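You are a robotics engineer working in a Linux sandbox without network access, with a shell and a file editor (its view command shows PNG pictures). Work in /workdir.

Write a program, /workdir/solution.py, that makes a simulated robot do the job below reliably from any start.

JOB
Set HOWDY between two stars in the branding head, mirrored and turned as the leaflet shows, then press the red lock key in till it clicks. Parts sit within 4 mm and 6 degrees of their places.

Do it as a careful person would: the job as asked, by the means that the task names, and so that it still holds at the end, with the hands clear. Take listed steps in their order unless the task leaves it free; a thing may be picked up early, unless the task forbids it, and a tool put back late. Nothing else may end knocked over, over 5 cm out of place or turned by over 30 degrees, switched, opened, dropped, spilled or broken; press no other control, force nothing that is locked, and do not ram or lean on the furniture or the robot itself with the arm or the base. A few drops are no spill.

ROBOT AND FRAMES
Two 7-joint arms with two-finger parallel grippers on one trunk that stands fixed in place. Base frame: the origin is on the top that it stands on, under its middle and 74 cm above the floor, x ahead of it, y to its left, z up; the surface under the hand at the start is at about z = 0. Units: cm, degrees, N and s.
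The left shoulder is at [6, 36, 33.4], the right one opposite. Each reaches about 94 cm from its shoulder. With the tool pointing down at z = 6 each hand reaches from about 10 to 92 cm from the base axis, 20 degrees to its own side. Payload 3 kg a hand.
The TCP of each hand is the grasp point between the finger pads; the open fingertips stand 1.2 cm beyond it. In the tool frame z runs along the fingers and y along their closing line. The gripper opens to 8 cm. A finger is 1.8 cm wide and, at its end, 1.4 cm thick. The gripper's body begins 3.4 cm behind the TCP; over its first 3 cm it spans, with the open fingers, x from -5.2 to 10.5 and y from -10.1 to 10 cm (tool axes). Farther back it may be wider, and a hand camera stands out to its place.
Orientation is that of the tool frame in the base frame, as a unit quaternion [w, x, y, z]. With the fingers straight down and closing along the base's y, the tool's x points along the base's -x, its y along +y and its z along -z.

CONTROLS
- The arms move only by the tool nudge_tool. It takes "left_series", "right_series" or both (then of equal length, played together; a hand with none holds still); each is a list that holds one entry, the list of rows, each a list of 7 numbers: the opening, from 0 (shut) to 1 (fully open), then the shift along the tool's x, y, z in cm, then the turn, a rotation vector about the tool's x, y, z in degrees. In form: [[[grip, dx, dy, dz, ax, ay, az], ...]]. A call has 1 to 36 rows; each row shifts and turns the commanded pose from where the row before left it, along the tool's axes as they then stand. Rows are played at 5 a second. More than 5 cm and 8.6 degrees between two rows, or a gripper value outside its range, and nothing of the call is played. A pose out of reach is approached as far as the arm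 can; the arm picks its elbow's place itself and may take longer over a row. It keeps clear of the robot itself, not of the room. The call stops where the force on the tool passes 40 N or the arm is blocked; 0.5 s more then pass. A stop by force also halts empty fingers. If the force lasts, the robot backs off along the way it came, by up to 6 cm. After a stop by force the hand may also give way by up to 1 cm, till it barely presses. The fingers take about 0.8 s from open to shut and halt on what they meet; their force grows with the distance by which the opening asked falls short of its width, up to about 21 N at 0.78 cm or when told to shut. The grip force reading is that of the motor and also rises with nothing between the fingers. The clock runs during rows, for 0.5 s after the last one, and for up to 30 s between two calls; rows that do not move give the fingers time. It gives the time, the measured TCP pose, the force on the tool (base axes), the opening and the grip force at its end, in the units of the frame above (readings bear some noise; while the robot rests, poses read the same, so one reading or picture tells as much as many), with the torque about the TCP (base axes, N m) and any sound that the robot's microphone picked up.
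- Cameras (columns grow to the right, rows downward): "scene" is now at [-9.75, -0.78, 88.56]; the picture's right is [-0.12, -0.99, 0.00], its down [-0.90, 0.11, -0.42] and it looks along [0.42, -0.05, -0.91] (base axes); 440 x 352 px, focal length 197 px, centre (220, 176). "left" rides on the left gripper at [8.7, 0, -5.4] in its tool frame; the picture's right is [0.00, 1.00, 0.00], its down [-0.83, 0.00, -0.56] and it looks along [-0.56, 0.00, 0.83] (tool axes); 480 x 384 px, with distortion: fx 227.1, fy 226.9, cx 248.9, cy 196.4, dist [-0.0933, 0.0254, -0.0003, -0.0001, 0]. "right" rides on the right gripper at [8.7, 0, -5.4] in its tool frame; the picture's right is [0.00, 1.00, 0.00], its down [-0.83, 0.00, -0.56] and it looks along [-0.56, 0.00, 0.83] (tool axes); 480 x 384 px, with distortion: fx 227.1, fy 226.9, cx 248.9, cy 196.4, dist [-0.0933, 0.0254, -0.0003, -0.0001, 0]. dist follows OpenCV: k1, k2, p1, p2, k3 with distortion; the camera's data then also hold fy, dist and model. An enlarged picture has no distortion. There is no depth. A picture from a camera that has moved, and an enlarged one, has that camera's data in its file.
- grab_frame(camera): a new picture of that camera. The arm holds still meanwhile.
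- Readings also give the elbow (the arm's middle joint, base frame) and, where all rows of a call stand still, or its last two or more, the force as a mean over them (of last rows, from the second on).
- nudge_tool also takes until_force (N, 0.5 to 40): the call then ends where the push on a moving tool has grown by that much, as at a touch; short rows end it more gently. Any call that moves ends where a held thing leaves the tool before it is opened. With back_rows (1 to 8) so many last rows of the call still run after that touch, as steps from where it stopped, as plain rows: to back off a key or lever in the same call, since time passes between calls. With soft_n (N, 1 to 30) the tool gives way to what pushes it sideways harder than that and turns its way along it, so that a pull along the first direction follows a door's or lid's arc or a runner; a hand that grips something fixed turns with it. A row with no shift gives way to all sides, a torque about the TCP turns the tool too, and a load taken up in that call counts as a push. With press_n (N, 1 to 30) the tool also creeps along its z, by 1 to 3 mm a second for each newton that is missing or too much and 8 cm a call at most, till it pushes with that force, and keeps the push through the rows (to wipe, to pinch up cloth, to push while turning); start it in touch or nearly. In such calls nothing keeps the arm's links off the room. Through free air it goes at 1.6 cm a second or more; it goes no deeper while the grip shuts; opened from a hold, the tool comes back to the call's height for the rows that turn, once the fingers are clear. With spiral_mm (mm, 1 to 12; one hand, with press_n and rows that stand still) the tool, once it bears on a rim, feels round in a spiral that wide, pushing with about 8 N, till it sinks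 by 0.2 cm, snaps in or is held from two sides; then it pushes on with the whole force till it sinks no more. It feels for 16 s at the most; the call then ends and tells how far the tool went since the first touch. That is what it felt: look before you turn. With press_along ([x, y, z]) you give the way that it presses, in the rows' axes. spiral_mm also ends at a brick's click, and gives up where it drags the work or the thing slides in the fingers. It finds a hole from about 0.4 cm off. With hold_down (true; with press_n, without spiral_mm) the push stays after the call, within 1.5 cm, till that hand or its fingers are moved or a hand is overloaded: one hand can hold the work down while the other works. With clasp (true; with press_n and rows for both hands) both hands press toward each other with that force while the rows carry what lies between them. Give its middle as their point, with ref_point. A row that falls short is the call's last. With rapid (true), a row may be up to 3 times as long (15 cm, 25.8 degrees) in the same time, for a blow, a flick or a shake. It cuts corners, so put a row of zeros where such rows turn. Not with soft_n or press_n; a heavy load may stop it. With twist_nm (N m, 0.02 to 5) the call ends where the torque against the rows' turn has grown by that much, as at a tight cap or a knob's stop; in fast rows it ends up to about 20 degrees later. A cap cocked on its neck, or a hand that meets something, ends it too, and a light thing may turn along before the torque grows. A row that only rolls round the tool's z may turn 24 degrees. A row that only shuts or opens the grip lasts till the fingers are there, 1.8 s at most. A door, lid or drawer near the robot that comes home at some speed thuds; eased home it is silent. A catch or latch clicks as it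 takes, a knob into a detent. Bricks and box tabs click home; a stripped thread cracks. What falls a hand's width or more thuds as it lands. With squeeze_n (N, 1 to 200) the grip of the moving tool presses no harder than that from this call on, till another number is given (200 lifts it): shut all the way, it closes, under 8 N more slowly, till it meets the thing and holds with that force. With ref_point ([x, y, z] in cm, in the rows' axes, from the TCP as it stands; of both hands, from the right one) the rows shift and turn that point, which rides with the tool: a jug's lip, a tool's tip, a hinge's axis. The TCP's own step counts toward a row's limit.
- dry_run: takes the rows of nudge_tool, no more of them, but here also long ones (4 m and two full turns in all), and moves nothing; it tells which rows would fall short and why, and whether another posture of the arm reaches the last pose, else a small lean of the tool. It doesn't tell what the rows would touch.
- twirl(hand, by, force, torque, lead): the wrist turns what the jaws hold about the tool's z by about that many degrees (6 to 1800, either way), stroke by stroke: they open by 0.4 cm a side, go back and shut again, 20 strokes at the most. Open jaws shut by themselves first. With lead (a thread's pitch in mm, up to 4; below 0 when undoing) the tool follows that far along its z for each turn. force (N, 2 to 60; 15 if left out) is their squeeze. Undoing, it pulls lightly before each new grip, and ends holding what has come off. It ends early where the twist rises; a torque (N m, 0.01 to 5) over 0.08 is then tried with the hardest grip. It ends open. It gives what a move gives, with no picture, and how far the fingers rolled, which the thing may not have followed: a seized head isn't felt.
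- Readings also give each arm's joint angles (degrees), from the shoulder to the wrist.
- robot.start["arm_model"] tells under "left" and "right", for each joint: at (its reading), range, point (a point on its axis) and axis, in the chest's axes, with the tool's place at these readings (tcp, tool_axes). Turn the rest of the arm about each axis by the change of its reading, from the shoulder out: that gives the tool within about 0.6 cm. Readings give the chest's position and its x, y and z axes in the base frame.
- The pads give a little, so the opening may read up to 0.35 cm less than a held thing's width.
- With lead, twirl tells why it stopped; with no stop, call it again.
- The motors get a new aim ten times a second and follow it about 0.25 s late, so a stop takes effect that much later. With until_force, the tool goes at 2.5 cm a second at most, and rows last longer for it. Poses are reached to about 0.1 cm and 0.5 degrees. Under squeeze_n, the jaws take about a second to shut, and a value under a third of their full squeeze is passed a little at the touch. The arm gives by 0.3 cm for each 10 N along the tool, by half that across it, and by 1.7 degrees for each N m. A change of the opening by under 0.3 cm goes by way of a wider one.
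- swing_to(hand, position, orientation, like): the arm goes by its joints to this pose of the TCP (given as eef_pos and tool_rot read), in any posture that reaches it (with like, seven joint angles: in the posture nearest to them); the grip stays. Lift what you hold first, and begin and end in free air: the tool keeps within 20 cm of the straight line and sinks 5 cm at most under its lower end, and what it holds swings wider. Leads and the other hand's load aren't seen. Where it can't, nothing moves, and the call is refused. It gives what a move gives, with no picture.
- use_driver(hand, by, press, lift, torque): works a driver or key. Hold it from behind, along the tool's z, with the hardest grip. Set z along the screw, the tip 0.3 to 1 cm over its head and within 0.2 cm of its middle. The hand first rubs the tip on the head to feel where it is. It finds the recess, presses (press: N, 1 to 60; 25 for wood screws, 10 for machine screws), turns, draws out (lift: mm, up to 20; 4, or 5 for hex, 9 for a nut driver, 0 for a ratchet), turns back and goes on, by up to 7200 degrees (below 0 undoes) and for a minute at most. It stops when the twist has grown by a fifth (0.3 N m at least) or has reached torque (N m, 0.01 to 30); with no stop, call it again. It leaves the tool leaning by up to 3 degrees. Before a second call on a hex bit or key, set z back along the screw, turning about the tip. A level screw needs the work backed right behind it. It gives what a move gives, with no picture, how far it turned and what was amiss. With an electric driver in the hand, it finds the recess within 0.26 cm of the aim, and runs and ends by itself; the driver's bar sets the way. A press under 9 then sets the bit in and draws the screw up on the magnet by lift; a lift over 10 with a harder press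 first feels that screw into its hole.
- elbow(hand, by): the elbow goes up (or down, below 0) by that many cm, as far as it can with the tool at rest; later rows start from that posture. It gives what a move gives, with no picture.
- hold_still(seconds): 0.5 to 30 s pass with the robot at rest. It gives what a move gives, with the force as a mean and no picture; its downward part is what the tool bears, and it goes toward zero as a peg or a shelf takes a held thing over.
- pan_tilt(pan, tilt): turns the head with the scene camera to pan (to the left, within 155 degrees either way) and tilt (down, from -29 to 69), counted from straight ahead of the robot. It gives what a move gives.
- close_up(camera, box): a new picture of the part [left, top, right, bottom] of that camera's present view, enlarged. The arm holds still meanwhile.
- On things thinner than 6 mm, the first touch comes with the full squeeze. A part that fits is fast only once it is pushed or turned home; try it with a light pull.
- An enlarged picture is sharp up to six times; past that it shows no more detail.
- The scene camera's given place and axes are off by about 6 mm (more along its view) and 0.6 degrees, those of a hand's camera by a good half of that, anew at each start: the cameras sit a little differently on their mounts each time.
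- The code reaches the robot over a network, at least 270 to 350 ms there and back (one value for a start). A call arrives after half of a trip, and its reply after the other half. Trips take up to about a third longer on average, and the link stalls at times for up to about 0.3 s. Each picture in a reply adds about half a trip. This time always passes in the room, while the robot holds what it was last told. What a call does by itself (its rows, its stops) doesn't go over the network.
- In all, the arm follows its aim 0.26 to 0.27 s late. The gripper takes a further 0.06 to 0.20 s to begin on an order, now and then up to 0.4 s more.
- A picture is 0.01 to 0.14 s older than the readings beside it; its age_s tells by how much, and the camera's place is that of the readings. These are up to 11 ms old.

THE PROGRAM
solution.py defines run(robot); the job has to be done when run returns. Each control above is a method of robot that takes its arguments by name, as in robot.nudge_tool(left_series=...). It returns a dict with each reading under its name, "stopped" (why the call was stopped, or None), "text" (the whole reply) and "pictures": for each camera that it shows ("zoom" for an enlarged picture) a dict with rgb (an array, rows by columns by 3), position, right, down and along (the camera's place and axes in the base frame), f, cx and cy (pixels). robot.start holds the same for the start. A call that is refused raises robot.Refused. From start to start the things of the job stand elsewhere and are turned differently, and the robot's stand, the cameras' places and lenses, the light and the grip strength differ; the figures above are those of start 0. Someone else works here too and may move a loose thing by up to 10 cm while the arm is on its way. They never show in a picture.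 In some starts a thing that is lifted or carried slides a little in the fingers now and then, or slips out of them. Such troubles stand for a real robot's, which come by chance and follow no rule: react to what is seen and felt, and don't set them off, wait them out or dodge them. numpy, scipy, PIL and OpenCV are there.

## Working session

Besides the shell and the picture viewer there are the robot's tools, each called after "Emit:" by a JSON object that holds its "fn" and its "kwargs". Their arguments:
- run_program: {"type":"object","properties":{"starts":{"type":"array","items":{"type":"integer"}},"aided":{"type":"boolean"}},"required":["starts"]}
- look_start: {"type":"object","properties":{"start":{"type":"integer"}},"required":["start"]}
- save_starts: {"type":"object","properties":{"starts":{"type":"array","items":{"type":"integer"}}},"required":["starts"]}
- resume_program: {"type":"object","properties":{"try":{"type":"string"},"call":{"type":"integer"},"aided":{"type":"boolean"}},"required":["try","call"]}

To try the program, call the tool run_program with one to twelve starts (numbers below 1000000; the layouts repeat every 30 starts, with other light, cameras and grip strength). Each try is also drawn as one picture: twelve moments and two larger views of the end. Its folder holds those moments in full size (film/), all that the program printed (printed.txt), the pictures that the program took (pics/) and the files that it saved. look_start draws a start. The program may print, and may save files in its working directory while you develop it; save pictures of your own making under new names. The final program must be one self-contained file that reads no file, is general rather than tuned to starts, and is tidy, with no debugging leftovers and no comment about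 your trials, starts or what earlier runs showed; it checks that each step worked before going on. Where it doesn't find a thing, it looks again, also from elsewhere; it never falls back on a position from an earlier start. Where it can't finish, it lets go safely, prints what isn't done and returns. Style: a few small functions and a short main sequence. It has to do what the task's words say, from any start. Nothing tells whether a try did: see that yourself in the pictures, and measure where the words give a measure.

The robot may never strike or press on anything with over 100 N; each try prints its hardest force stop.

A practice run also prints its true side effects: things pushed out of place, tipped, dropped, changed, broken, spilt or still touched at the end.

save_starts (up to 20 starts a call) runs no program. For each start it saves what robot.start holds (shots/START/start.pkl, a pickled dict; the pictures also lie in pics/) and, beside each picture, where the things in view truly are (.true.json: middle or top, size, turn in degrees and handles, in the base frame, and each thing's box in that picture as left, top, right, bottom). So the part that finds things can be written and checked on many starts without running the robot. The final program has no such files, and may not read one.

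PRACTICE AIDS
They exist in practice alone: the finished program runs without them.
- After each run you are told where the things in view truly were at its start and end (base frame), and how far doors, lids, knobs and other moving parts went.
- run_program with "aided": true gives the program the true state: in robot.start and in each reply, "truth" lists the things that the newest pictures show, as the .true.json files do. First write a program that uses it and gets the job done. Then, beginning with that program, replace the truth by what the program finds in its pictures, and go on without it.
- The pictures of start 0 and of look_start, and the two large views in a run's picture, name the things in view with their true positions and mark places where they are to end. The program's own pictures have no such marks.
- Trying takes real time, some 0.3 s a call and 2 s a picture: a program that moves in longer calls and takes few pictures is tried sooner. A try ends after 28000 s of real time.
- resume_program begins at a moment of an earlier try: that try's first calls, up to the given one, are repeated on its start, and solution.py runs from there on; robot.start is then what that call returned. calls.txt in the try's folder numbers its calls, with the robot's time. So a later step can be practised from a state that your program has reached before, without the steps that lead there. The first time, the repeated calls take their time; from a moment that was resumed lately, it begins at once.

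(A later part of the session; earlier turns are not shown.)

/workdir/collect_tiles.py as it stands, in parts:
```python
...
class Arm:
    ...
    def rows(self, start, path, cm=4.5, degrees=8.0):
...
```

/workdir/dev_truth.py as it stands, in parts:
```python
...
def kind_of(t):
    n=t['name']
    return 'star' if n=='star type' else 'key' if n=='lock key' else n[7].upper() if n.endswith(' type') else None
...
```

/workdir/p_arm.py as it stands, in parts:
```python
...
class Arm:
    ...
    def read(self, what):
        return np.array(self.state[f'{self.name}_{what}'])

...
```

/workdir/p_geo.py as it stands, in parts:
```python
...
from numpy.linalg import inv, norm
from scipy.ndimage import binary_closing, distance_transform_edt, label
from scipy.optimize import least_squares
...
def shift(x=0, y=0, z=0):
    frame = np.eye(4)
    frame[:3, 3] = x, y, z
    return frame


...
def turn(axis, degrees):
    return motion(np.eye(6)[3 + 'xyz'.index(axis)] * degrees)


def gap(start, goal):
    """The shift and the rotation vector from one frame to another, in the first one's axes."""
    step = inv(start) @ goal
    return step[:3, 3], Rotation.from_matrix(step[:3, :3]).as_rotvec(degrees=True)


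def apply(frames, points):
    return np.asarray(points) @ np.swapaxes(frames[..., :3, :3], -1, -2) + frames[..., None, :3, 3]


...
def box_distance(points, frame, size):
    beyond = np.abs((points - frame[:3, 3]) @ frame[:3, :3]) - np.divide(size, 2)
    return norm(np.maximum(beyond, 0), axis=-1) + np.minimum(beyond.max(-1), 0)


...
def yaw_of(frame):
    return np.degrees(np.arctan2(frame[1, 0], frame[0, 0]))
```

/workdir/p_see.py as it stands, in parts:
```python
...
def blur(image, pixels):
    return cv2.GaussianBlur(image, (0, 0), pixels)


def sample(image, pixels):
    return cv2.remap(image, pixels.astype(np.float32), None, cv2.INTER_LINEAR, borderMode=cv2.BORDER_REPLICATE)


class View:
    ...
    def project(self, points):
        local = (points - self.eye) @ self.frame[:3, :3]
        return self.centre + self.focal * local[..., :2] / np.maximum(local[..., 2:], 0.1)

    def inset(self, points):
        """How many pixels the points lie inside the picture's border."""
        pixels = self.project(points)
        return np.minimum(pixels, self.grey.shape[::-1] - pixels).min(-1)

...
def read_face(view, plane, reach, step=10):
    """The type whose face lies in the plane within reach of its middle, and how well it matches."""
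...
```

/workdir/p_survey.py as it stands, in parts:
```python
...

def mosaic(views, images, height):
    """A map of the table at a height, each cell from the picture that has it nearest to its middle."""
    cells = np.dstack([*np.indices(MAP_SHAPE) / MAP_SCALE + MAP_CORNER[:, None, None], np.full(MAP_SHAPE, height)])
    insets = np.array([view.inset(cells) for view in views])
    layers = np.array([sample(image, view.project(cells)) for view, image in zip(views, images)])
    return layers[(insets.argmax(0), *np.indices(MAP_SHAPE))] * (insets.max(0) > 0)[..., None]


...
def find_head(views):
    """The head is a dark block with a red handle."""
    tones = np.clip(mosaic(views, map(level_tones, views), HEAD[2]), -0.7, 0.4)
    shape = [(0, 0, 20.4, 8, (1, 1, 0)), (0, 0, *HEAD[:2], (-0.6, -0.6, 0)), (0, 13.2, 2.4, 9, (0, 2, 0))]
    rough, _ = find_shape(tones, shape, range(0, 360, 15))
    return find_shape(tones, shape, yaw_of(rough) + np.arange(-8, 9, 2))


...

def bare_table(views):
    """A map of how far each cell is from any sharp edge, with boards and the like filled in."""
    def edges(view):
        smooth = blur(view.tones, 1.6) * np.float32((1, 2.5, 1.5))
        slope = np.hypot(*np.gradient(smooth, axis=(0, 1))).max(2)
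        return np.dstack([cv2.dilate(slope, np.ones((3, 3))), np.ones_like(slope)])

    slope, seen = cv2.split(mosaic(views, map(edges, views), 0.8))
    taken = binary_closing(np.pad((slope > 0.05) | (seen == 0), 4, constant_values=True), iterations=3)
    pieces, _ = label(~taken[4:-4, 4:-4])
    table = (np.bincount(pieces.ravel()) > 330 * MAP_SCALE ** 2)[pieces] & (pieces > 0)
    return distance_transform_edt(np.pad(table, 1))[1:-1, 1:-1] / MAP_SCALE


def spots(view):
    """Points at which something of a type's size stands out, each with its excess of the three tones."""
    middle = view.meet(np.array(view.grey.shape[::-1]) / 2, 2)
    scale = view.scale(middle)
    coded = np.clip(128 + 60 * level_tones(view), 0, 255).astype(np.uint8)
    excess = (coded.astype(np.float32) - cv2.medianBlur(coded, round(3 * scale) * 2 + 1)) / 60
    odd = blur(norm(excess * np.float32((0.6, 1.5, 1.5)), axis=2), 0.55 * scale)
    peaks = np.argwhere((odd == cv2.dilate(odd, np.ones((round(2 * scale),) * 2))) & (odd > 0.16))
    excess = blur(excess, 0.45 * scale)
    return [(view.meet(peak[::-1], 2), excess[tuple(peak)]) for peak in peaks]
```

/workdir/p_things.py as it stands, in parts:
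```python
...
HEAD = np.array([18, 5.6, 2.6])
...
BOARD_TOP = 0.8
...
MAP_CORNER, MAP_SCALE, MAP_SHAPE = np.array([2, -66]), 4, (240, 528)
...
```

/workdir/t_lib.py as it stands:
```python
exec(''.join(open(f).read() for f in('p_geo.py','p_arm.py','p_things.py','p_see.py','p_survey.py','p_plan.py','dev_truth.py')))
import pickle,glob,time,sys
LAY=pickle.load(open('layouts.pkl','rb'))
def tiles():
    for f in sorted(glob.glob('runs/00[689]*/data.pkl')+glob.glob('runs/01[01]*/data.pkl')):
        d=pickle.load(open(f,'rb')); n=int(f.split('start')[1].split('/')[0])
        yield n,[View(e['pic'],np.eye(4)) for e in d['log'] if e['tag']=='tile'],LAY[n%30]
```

View /workdir/pics/a.png

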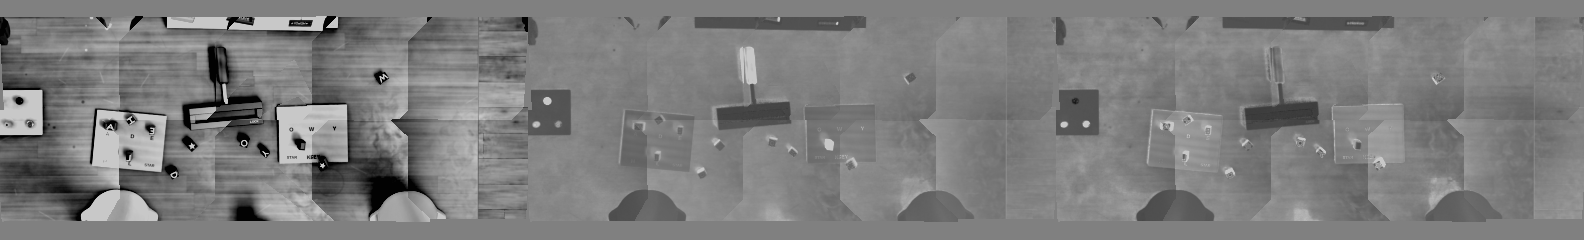

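```bash
cd /workdir && python3 - <<'EOF'
s=open('p_survey.py').read()
s=s.replace("shape = [(0, 0, 20.4, 8, (1, 1, 0)), (0, 0, *HEAD[:2], (-0.6, -0.6, 0)), (0, 13.2, 2.4, 9, (0, 2, 0))]","shape = [(0, 0, 20.4, 8, (0, 1, 1)), (0, 0, *HEAD[:2], (0, -0.6, -0.6)), (0, 13.2, 2.4, 9, (0, 2, 0))]")
s=s.replace("HEAD[2]), -0.7, 0.4)","HEAD[2]), -0.4, 0.4)")
a=s.index('def bare_table'); b=s.index('def spots')
s=s[:a]+'''def larger_than(mask, area):
    """The connected pieces of a map that cover more than so many square cm."""
    pieces, _ = label(mask)
    return mask & (np.bincount(pieces.ravel()) > area * MAP_SCALE ** 2)[pieces]


def bare_table(views):
    """A map of how far each cell is from any sharp edge, with boards and the like filled in."""
    slopes = np.full(MAP_SHAPE, -1.0)
    for view in views:
        smooth = blur(view.tones, 1.6) * np.float32((1, 2.5, 1.5))
        slope = cv2.dilate(np.hypot(*np.gradient(smooth, axis=(0, 1))).max(2), np.ones((3, 3)))
        cells = map_cells(BOARD_TOP)
        slopes = np.maximum(slopes, np.where(view.inset(cells) > 0, sample(slope, view.project(cells)), -1))
    taken = larger_than((slopes > 0.05) | (slopes < 0), 2.5)
    table = larger_than(distance_transform_edt(~taken) > MAP_SCALE, 300)
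    return distance_transform_edt(np.pad(table, 1))[1:-1, 1:-1] / MAP_SCALE + table


'''+s[b:]
s=s.replace('''def mosaic(''','''def map_cells(height):
    return np.dstack([*np.indices(MAP_SHAPE) / MAP_SCALE + MAP_CORNER[:, None, None], np.full(MAP_SHAPE, height)])


def mosaic(''').replace('''    cells = np.dstack([*np.indices(MAP_SHAPE) / MAP_SCALE + MAP_CORNER[:, None, None], np.full(MAP_SHAPE, height)])
    insets''','''    cells = map_cells(height)
    insets''')
open('p_survey.py','w').write(s)
s=open('p_geo.py').read().replace('binary_closing, ',''); open('p_geo.py','w').write(s)
EOF
cat > t_survey.py <<'EOF'
from t_lib import *
ims=[];rows=[];o=[]
for n,V,T in tiles():
    H,s=find_head(V)
    h=[t for t in T if t['name']=='branding head'][0]; l=[t for t in T if 'leaflet' in t['name']][0]
    Ht=shift(*h['centre'][:2])@turn('z',h['yaw'])@shift(0,-7.6); Lt=shift(*l['centre'][:2])@turn('z',l['yaw'])@shift(0,-9.65)
    g=gap(Ht,H); o.append((s,*g[0][:2],g[1][2]))
    P=[t for t in T if kind_of(t)]
    for vi,v in enumerate(V):
        for p,e in spots(v):
            if box_distance(p,Ht@shift(z=1.3),HEAD)<1 or box_distance(p,Ht@shift(0,10.4,1.35),(2.7,15.2,2.7))<1 or apply(inv(Lt),[p])[0,1]>-1.5 or abs(p[1]-Ht[1,3])>47 or min(norm(p[:2]-(5,36)),norm(p[:2]-(5,-36)))<11 or p[0]<8: continue
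            d=[norm(p[:2]-t['centre'][:2]) for t in P]; t=P[np.argmin(d)] if min(d)<2.2 else None
            part,sc=read_face(v,shift(*p[:2],2.6),0.9)
            rows.append(dict(n=n,v=vi,p=p,e=e,t=t,part=part,sc=sc,inset=v.inset(p)))
    if n>=60 and len(ims)<12:
        c=bare_table(V); m=mosaic(V,[v.picture['rgb'] for v in V],1).astype('u1'); m[c==0]//=3; m[c>10,2]=255; ims.append(m[::-1,::-1])
o=np.array(o); print(o.min(0),o.max(0))
pickle.dump([{**r,'part':(r['part'].kind,r['part'].frame)} for r in rows],open('/tmp/rows.pkl','wb'))
cv2.imwrite('pics/a.png',np.vstack([np.hstack(ims[i:i+3]) for i in range(0,12,3)])[...,::-1])
EOF
python3 t_survey.py; cat > t_x.py <<'EOF'
from t_lib import *
R=pickle.load(open('/tmp/rows.pkl','rb')); print(len(R))
best={}
for r in R:
    if r['t']: best.setdefault((r['n'],tuple(r['t']['centre'])),[]).append(r)
for n in sorted({r['n'] for r in R}):
    for t in LAY[n%30]:
        if kind_of(t) and (n,tuple(t['centre'])) not in best: print('missed',n,t['name'],t['centre'],t['tilt'])
S=[]
for k,rs in best.items():
    t=rs[0]['t']; kind=kind_of(t)
    if kind!='key' and not t['tilt']:
        r=max(rs,key=lambda r:r['sc']); dy=(yaw_of(r['part'][1])-t['yaw']+180)%360-180
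        if kind in 'HO': dy=(dy+90)%180-90
        S.append(r['sc'])
        if r['part'][0]!=kind or abs(dy)>12 or r['sc']<.75: print(k,kind,r['part'][0],'%.2f %.0f'%(r['sc'],dy),end=' | ')
print('\nupright',np.percentile(S,[0,1,5,50]))
print('false face',np.sort([r['sc'] for r in R if not r['t'] or r['t']['tilt'] or kind_of(r['t'])=='key'])[-12:])
print('key red',np.sort([max(r['e'][1] for r in rs) for rs in best.values() if kind_of(rs[0]['t'])=='key'])[:8])
print('other red',np.sort([r['e'][1] for r in R if not r['t'] or kind_of(r['t'])!='key'])[-8:])
for rs in best.values():
    if rs[0]['t']['tilt'] and kind_of(rs[0]['t'])!='key': print(rs[0]['n'],max((r['e'] for r in rs),key=lambda e:e[2]-e[1]),end=' ')
print('\nfalse brass',[(r['n'],r['p'][:2].round(),r['e'].round(2)) for r in sorted([r for r in R if not r['t']],key=lambda r:r['e'][1]-r['e'][2])[:8]])
EOF
python3 t_x.py
```

```text
[   0.12   -0.32   -0.25 -177.  ] [  0.18   1.03  25.68 173.  ]
2321
(1, (35.9, 24.5, 2.0)) A L 0.67 -141 | (1, (17.3, 20.9, 1.2)) D D 0.68 -3 | (1, (21.9, 6.0, 1.2)) star star 0.77 144 | (1, (28.8, 19.2, 2.0)) L L 0.71 -41 | (1, (36.1, 14.1, 2.0)) E H 0.69 -1 | (1, (45.0, 16.8, 1.2)) H L 0.70 -71 | (1, (26.2, -32.2, 2.0)) W L 0.62 -128 | (1, (27.6, -26.7, 2.0)) Y E 0.63 100 | (8, (19.2, 25.1, 1.2)) star star 0.89 -141 | (8, (31.9, 30.5, 2.0)) L L 0.67 -13 | (8, (34.7, 33.4, 2.0)) D L 0.70 56 | (8, (38.4, 24.5, 2.0)) E H 0.59 177 | (8, (39.7, 34.8, 2.0)) A L 0.69 -43 | (8, (47.7, 27.5, 1.2)) H L 0.70 -74 | (8, (47.9, -19.6, 1.2)) Y L 0.69 13 | (14, (13.5, 5.9, 1.2)) H L 0.72 -69 | (14, (30.4, 20.5, 2.0)) L L 0.68 -10 | (14, (37.6, 15.3, 2.0)) E E 0.64 -80 | (14, (37.6, 25.7, 2.0)) A L 0.65 -50 | (14, (19.0, -1.8, 1.2)) Y L 0.70 -76 | (14, (41.8, -11.8, 1.2)) W L 0.66 71 | (14, (18.8, -20.3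, 1.2)) star L 0.66 -60 | (14, (49.8, -20.0, 1.2)) O O 0.74 7 | (32, (25.4, 19.0, 1.2)) star star 0.93 144 | (32, (30.3, 25.1, 2.0)) D L 0.70 78 | (32, (33.6, 19.4, 2.0)) L L 0.67 -7 | (32, (40.5, 13.8, 2.0)) E Y 0.68 -107 | (32, (41.1, 24.2, 2.0)) A L 0.63 -47 | (32, (42.9, 5.4, 1.2)) H L 0.73 -76 | (32, (17.4, -3.4, 1.2)) star L 0.66 16 | (32, (32.7, -40.9, 1.2)) Y L 0.70 45 | (32, (15.8, -24.7, 1.2)) W L 0.59 -156 | (33, (12.0, 48.2, 1.2)) star star 0.80 -142 | (33, (21.8, 42.3, 1.2)) D L 0.72 138 | (33, (30.4, 40.5, 2.0)) L L 0.69 -10 | (33, (37.6, 35.3, 2.0)) E H 0.68 -180 | (33, (37.6, 45.7, 2.0)) A L 0.64 -50 | (33, (20.1, 19.6, 1.2)) W L 0.67 25 | (33, (24.2, 11.5, 1.2)) O L 0.73 -40 | (33, (25.2, 20.2, 1.2)) H L 0.68 -8 | (33, (28.2, -13.3, 2.0)) Y E 0.66 99 | (34, (20.0, 11.1, 2.0)) L L 0.68 -10 | (34, (25.8, 9.3, 2.0)) D L 0.71 31 | (34, (28.5, 13.6, 2.0)) A L 0.64 -60 | (34, (41.4, 9.3, 1.2)) H L 0.76 -73 | (34, (25.0, 3.8, 2.0)) E L 0.69 -40 | (34, (23.7, -33.2, 1.2)) star star 0.93 144 | (34, (30.9, -38.4, 2.0)) Y E 0.65 95 | (34, (44.6, -29.2, 1.2)) O L 0.70 5 | (35, (30.4, 20.5, 2.0)) L L 0.67 -10 | (35, (37.6, 15.3, 2.0)) E Y 0.66 -80 | (35, (37.6, 25.7, 2.0)) A L 0.66 -50 | (35, (48.0, 6.8, 1.2)) W L 0.66 90 | (35, (39.5, -1.3, 1.2)) H L 0.73 -78 | (35, (51.7, -10.1, 1.2)) D L 0.66 170 | (35, (25.6, -36.5, 1.2)) star star 0.91 69 | (35, (33.5, -27.1, 1.2)) Y L 0.71 53 | (37, (30.4, 10.5, 2.0)) L L 0.72 -50 | (37, (37.6, 5.3, 2.0)) E L 0.67 -80 | (37, (37.6, 15.7, 2.0)) A L 0.65 -50 | (37, (19.1, -6.3, 1.2)) H L 0.70 -68 | (37, (23.8, 0.4, 1.2)) D L 0.70 81 | (37, (24.7, -32.9, 1.2)) W L 0.72 43 | (37, (33.6, -49.1, 1.2)) O O 0.74 2 | (37, (18.3, -18.4, 1.2)) star E 0.63 -110 | (37, (23.0, -26.8, 1.2)) Y L 0.69 -41 | (45, (19.6, 38.7, 1.2)) star star 0.70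 -73 | (45, (30.4, 30.5, 2.0)) L L 0.70 -40 | (45, (37.6, 35.7, 2.0)) A L 0.67 -140 | (45, (19.5, 18.5, 1.2)) star E 0.61 -42 | (45, (21.3, 8.5, 1.2)) Y L 0.71 96 | (45, (37.6, 25.3, 2.0)) E H 0.64 -160 | (45, (50.3, 25.5, 1.2)) H L 0.71 -76 | (45, (30.9, -4.1, 1.2)) W L 0.66 45 | (47, (26.9, 33.4, 2.0)) L L 0.72 -46 | (47, (33.5, 39.3, 2.0)) A L 0.66 24 | (47, (34.6, 29.0, 2.0)) E L 0.74 -86 | (47, (23.2, 18.6, 1.2)) H L 0.75 -77 | (47, (28.3, 25.7, 2.0)) D Y 0.65 -57 | (47, (36.8, -15.5, 2.0)) star star 0.85 71 | (47, (41.3, -7.4, 1.2)) Y L 0.72 87 | (47, (22.0, -23.0, 2.0)) O L 0.65 -47 | (52, (13.4, 24.7, 1.2)) H L 0.70 -70 | (52, (19.4, 21.3, 1.2)) D L 0.64 -4 | (52, (30.4, 20.5, 2.0)) L L 0.67 -10 | (52, (37.6, 15.3, 2.0)) E Y 0.64 -70 | (52, (37.6, 25.7, 2.0)) A E 0.62 -100 | (52, (24.8, -3.4, 1.2)) star star 0.94 143 | (52, (12.3, -20.2, 1.2)) Y E 0.60 -161 | (54, (30.4, 30.4, 2.0)) star star 0.91 -71 | (54, (35.1, 29.2, 2.0)) A L 0.66 -160 | (54, (21.2, 11.2, 1.2)) O L 0.72 -50 | (54, (27.1, 25.4, 2.0)) L L 0.72 -40 | (54, (33.2, 19.0, 2.0)) E L 0.63 20 | (54, (44.7, 18.0, 1.2)) H L 0.70 37 | (54, (18.7, -4.7, 1.2)) D L 0.68 -17 | (54, (46.1, -21.0, 1.2)) Y L 0.69 5 | (56, (37.2, 32.8, 2.0)) L L 0.70 -41 | (56, (44.3, 38.2, 2.0)) A L 0.70 -41 | (56, (13.5, 24.5, 1.2)) H L 0.75 -73 | (56, (22.5, 14.7, 1.2)) W E 0.69 -57 | (56, (44.5, 27.8, 2.0)) E E 0.64 -101 | (56, (22.0, 4.6, 1.2)) star star 0.84 -147 | (56, (40.8, -6.8, 1.2)) star star 0.86 147 | (56, (43.2, -16.5, 1.2)) Y E 0.71 99 | (60, (18.9, 20.8, 1.2)) star L 0.66 -55 | (60, (24.9, 13.8, 2.0)) H L 0.69 28 | (60, (29.3, 20.4, 2.0)) L L 0.66 -8 | (60, (35.3, 13.9, 2.0)) E Y 0.66 -108 | (60, (37.4, 24.0, 2.0)) A star 0.64 62 | (60, (21.0, 1.4, 1.2)) star L 0.69 -146 | (60, (25.8, 1.2, 1.2)) D L 0.66 -35 | (60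, (48.1, -14.7, 1.2)) Y L 0.68 -134 | (60, (37.5, -20.9, 2.0)) W L 0.64 -136 | (60, (46.4, -20.3, 1.2)) O O 0.71 6 | (61, (17.3, 20.9, 1.2)) D L 0.66 47 | (61, (21.9, 6.0, 1.2)) star L 0.69 54 | (61, (28.8, 19.2, 2.0)) L L 0.68 -11 | (61, (35.9, 24.5, 2.0)) A L 0.67 -51 | (61, (36.1, 14.1, 2.0)) E Y 0.65 -81 | (61, (45.0, 16.8, 1.2)) H L 0.72 89 | (61, (26.2, -32.2, 2.0)) W L 0.67 2 | (61, (27.6, -26.7, 2.0)) Y L 0.69 -110 | (66, (18.7, 33.0, 1.2)) star star 0.77 -69 | (66, (41.7, 29.0, 2.0)) A E 0.62 -16 | (66, (20.3, 21.9, 1.2)) H L 0.67 -73 | (66, (31.1, 21.7, 2.0)) D L 0.69 154 | (66, (33.5, 25.7, 2.0)) L L 0.66 -16 | (66, (39.2, 18.9, 2.0)) E Y 0.63 -106 | (66, (44.0, -13.3, 1.2)) W L 0.73 -93 | (66, (15.7, -21.2, 1.2)) Y L 0.66 -171 | (66, (44.4, -20.1, 1.2)) star star 0.95 143 | (68, (31.9, 30.5, 2.0)) L L 0.68 -43 | (68, (34.7, 33.4, 2.0)) D D 0.67 -4 | (68, (39.7, 34.8, 2.0)) A L 0.69 -33 | (68, (19.2, 25.1, 1.2)) star star 0.80 -141 | (68, (38.4, 24.5, 2.0)) E Y 0.60 -73 | (68, (47.7, 27.5, 1.2)) H L 0.70 -74 | (68, (47.9, -19.6, 1.2)) Y L 0.68 13 | (69, (10.0, 6.8, 1.2)) D Y 0.66 -127 | (69, (30.4, 20.5, 2.0)) L L 0.67 -10 | (69, (35.7, 20.6, 2.0)) star L 0.64 -96 | (69, (37.6, 15.3, 2.0)) E Y 0.62 -110 | (69, (37.6, 25.7, 2.0)) A L 0.65 -50 | (69, (45.0, 14.0, 1.2)) H L 0.70 -76 | (69, (47.6, -17.1, 1.2)) Y L 0.65 -37 | (69, (40.5, -23.0, 2.0)) W L 0.65 40 | (70, (16.8, 24.2, 1.2)) H L 0.72 -72 | (70, (24.6, 8.5, 2.0)) L L 0.73 -45 | (70, (32.2, 13.0, 2.0)) A L 0.69 -135 | (70, (25.0, 1.1, 2.0)) D L 0.72 145 | (70, (31.3, 2.6, 2.0)) E L 0.68 -45 | (70, (46.1, -34.7, 1.2)) star star 0.95 -71 | (70, (48.3, -24.9, 1.2)) W L 0.72 -154 | (71, (37.6, 30.7, 2.0)) A L 0.68 -40 | (71, (17.2, 25.9, 1.2)) D Y 0.65 -129 | (71, (30.4, 25.5, 2.0)) L L 0.67 -10 | (71, (37.6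, 20.3, 2.0)) E Y 0.68 -80 | (71, (48.1, 22.9, 1.2)) H L 0.75 -71 | (71, (18.5, -1.9, 1.2)) Y E 0.65 -57 | (71, (20.0, 3.2, 1.2)) star star 0.77 -146 | (71, (21.5, -22.4, 1.2)) W L 0.62 -147 | (71, (43.5, -28.9, 2.0)) O O 0.77 -88 | (72, (25.0, 45.3, 1.2)) H L 0.75 -74 | (72, (30.4, 30.5, 2.0)) L L 0.72 -40 | (72, (37.6, 35.7, 2.0)) A L 0.67 -140 | (72, (14.5, 7.4, 1.2)) D L 0.75 137 | (72, (26.2, 17.0, 1.2)) O O 0.72 -1 | (72, (37.6, 25.3, 2.0)) E E 0.66 -100 | (72, (44.9, 24.0, 1.2)) star star 0.94 145 | (72, (14.3, -4.7, 1.2)) star L 0.74 -140 | (72, (15.6, -20.7, 1.2)) Y L 0.65 3 | (72, (45.5, -26.8, 1.2)) W L 0.69 163 | (73, (30.4, 30.5, 2.0)) L L 0.72 -40 | (73, (37.6, 35.7, 2.0)) A L 0.69 -50 | (73, (19.5, 11.5, 1.2)) H L 0.69 -71 | (73, (25.3, 8.4, 1.2)) star L 0.70 177 | (73, (37.6, 25.3, 2.0)) E Y 0.64 -80 | (73, (44.4, 19.9, 1.2)) D Y 0.66 -24 | (73, (21.5, 3.4, 1.2)) Y L 0.74 -26 | (73, (29.6, -28.9, 1.2)) star star 0.87 -69 | (73, (33.4, -21.7, 2.0)) W L 0.73 52 | (76, (15.2, 43.9, 1.2)) star E 0.66 84 | (76, (32.9, 29.1, 2.0)) L L 0.70 -52 | (76, (37.6, 36.6, 2.0)) A H 0.63 -152 | (76, (41.4, 34.0, 2.0)) H L 0.72 -67 | (76, (18.8, 11.0, 1.2)) W L 0.69 31 | (76, (19.6, 21.3, 1.2)) D L 0.65 -8 | (76, (26.5, 20.6, 1.2)) star star 0.72 0 | (76, (41.5, 27.0, 2.0)) E L 0.64 -82 | (76, (25.0, -0.3, 1.2)) Y L 0.62 -115 | (78, (15.6, 5.6, 1.2)) star L 0.67 -17 | (78, (23.9, 25.7, 1.2)) H L 0.65 48 | (78, (27.0, 9.1, 1.2)) star star 0.71 -7 | (78, (39.1, 17.9, 2.0)) L L 0.70 -72 | (78, (45.5, 11.8, 2.0)) E L 0.69 -32 | (78, (47.0, 22.1, 2.0)) A E 0.66 -12 | (78, (49.5, 18.1, 2.0)) D star 0.68 -147 | (78, (34.6, -31.1, 2.0)) W L 0.63 138 | (78, (45.8, -33.5, 1.2)) Y E 0.66 89 | (79, (22.8, 33.6, 2.0)) L L 0.71 -44 | (79, (29.4, 27.7, 2.0)) E L 0.69 -34 | (79, (30.5, 38.1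, 2.0)) A L 0.69 -144 | (79, (32.1, 33.0, 2.0)) H L 0.71 16 | (79, (18.0, 22.2, 1.2)) D L 0.66 164 | (79, (25.3, 17.6, 1.2)) star star 0.95 -144 | (79, (26.1, 4.9, 1.2)) O L 0.71 64 | (79, (23.6, -0.3, 1.2)) Y L 0.70 30 | (79, (42.4, -29.7, 1.2)) W L 0.76 96 | (80, (24.9, 21.4, 2.0)) star star 0.83 75 | (80, (26.6, 15.7, 2.0)) L L 0.68 -90 | (80, (34.6, 11.8, 2.0)) E L 0.63 -60 | (80, (32.8, 22.1, 2.0)) A star 0.65 60 | (80, (44.7, 7.1, 1.2)) D D 0.67 -4 | (80, (24.5, -27.7, 1.2)) W L 0.74 179 | (80, (36.3, -37.6, 2.0)) star star 0.91 -76 | (80, (41.5, -30.7, 2.0)) Y E 0.68 94 | (80, (21.8, -20.0, 1.2)) O Y 0.66 61 | (81, (30.4, 30.5, 2.0)) L L 0.69 -40 | (81, (37.6, 35.7, 2.0)) A L 0.68 -50 | (81, (17.5, 18.3, 1.2)) star star 0.89 -71 | (81, (20.3, 23.9, 1.2)) H L 0.68 64 | (81, (23.3, 11.2, 1.2)) D L 0.74 136 | (81, (23.6, 16.3, 1.2)) O O 0.73 5 | (81, (37.6, 25.3, 2.0)) E Y 0.61 -80 | (81, (40.8, -11.2, 1.2)) Y L 0.70 -8 | (81, (46.6, -26.1, 1.2)) W E 0.67 81 | (83, (34.7, 19.2, 2.0)) L L 0.66 -15 | (83, (41.4, 13.4, 2.0)) E L 0.64 -45 | (83, (42.4, 23.7, 2.0)) A L 0.65 -45 | (83, (45.7, -9.2, 1.2)) star star 0.96 -71 | (83, (21.4, -28.8, 1.2)) O O 0.75 -4 | (83, (21.4, -33.2, 1.2)) W L 0.63 172 | (83, (32.9, -27.9, 2.0)) star star 0.77 141 | (83, (45.7, -41.0, 2.0)) Y E 0.65 -39 | (85, (31.8, 15.5, 2.0)) L L 0.70 -44 | (85, (37.4, 8.5, 2.0)) E Y 0.61 -94 | (85, (40.2, 18.6, 2.0)) A L 0.67 -34 | (85, (16.5, -8.1, 1.2)) star star 0.69 71 | (85, (21.7, -3.6, 1.2)) H L 0.75 -68 | (85, (23.1, -11.4, 1.2)) Y L 0.65 172 | (85, (22.4, -38.8, 1.2)) star star 0.80 70 | (85, (46.4, -33.2, 1.2)) W L 0.74 -109 | (85, (43.3, -25.1, 1.2)) O O 0.71 -34 | (87, (21.2, 38.8, 2.0)) star star 0.91 -76 | (87, (24.3, 33.9, 2.0)) L L 0.73 -45 | (87, (31.0, 28.0, 2.0)) E L 0.64 -45 | (87, (31.9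, 38.4, 2.0)) A L 0.69 -165 | (87, (45.1, 28.7, 1.2)) D D 0.64 -1 | (87, (21.8, 10.2, 1.2)) Y L 0.74 144 | (87, (20.4, 2.2, 1.2)) H L 0.72 -77 | (87, (22.1, -15.0, 2.0)) W E 0.66 -50 | (87, (43.0, -19.7, 1.2)) star star 0.95 144 | (87, (51.4, -29.0, 1.2)) O O 0.73 89 | (88, (37.0, 29.7, 2.0)) A E 0.64 -103 | (88, (30.1, 24.2, 2.0)) L L 0.68 -13 | (88, (37.5, 19.3, 2.0)) E E 0.65 -83 | (88, (43.3, 16.1, 1.2)) H L 0.71 -70 | (88, (45.4, 22.2, 1.2)) D L 0.67 -4 | (88, (24.5, -7.7, 1.2)) O O 0.74 83 | (88, (41.3, -30.2, 1.2)) W L 0.72 58 | (88, (17.9, -22.2, 2.0)) Y E 0.58 175 | (89, (21.1, 27.1, 2.0)) D Y 0.62 99 | (89, (22.5, 21.4, 2.0)) L L 0.66 -15 | (89, (25.2, 7.2, 1.2)) Y L 0.71 23 | (89, (29.2, 15.6, 2.0)) E H 0.70 5 | (89, (30.2, 25.9, 2.0)) A L 0.65 -135 | (89, (38.7, 21.8, 1.2)) star L 0.66 176 | (89, (18.8, -0.2, 1.2)) H L 0.72 12 | (89, (25.6, -7.9, 1.2)) star star 0.95 144 | (89, (39.9, -17.0, 1.2)) O O 0.74 29 | (89, (19.0, -24.4, 2.0)) W L 0.61 114 | 
upright [0.58 0.6  0.62 0.69]
false face [0.7  0.7  0.7  0.7  0.7  0.71 0.71 0.71 0.72 0.72 0.73 0.77]
key red [0.64 0.66 0.69 0.71 0.77 0.77 0.77 0.79]
other red [0.41 0.41 0.41 0.42 0.42 0.43 0.44 0.44]
1 [-0.58  0.05  0.27] 8 [0.42 0.   0.54] 8 [-0.77  0.13  0.29] 14 [-1.08  0.2   0.39] 34 [-0.32  0.1   0.58] 34 [-0.33  0.02  0.37] 45 [-0.05  0.01  0.55] 47 [ 0.41 -0.02  0.56] 47 [-0.59  0.02  0.22] 52 [ 0.56 -0.01  0.58] 54 [0.27 0.   0.59] 56 [-0.19  0.01  0.57] 61 [ 0.25 -0.04  0.53] 68 [ 0.48 -0.01  0.55] 68 [ 0.54 -0.07  0.47] 69 [ 0.42 -0.09  0.48] 70 [-0.61  0.12  0.25] 83 [0.07 0.   0.58] 83 [-0.19  0.04  0.51] 85 [ 0.08 -0.    0.56] 88 [-0.66  0.08  0.34] 88 [-0.1   0.18  0.77] 
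false brass [(45, array([31., 58.]), array([-0.78,  0.31,  0.82], dtype=float32)), (37, array([ 20., -17.]), array([-1.18,  0.41,  0.62], dtype=float32)), (60, array([20., 19.]), array([-0.68,  0.16,  0.35], dtype=float32)), (66, array([ 39., -14.]), array([ 0.53, -0.14,  0.03], dtype=float32)), (72, array([40., 38.]), array([ 0.53, -0.14,  0.03], dtype=float32)), (33, array([22., 17.]), array([-0.62,  0.13,  0.29], dtype=float32)), (34, array([32., 14.]), array([ 0.47, -0.15,  0.02], dtype=float32)), (88, array([ 30., -13.]), array([ 0.29, -0.11,  0.05], dtype=float32))]
```

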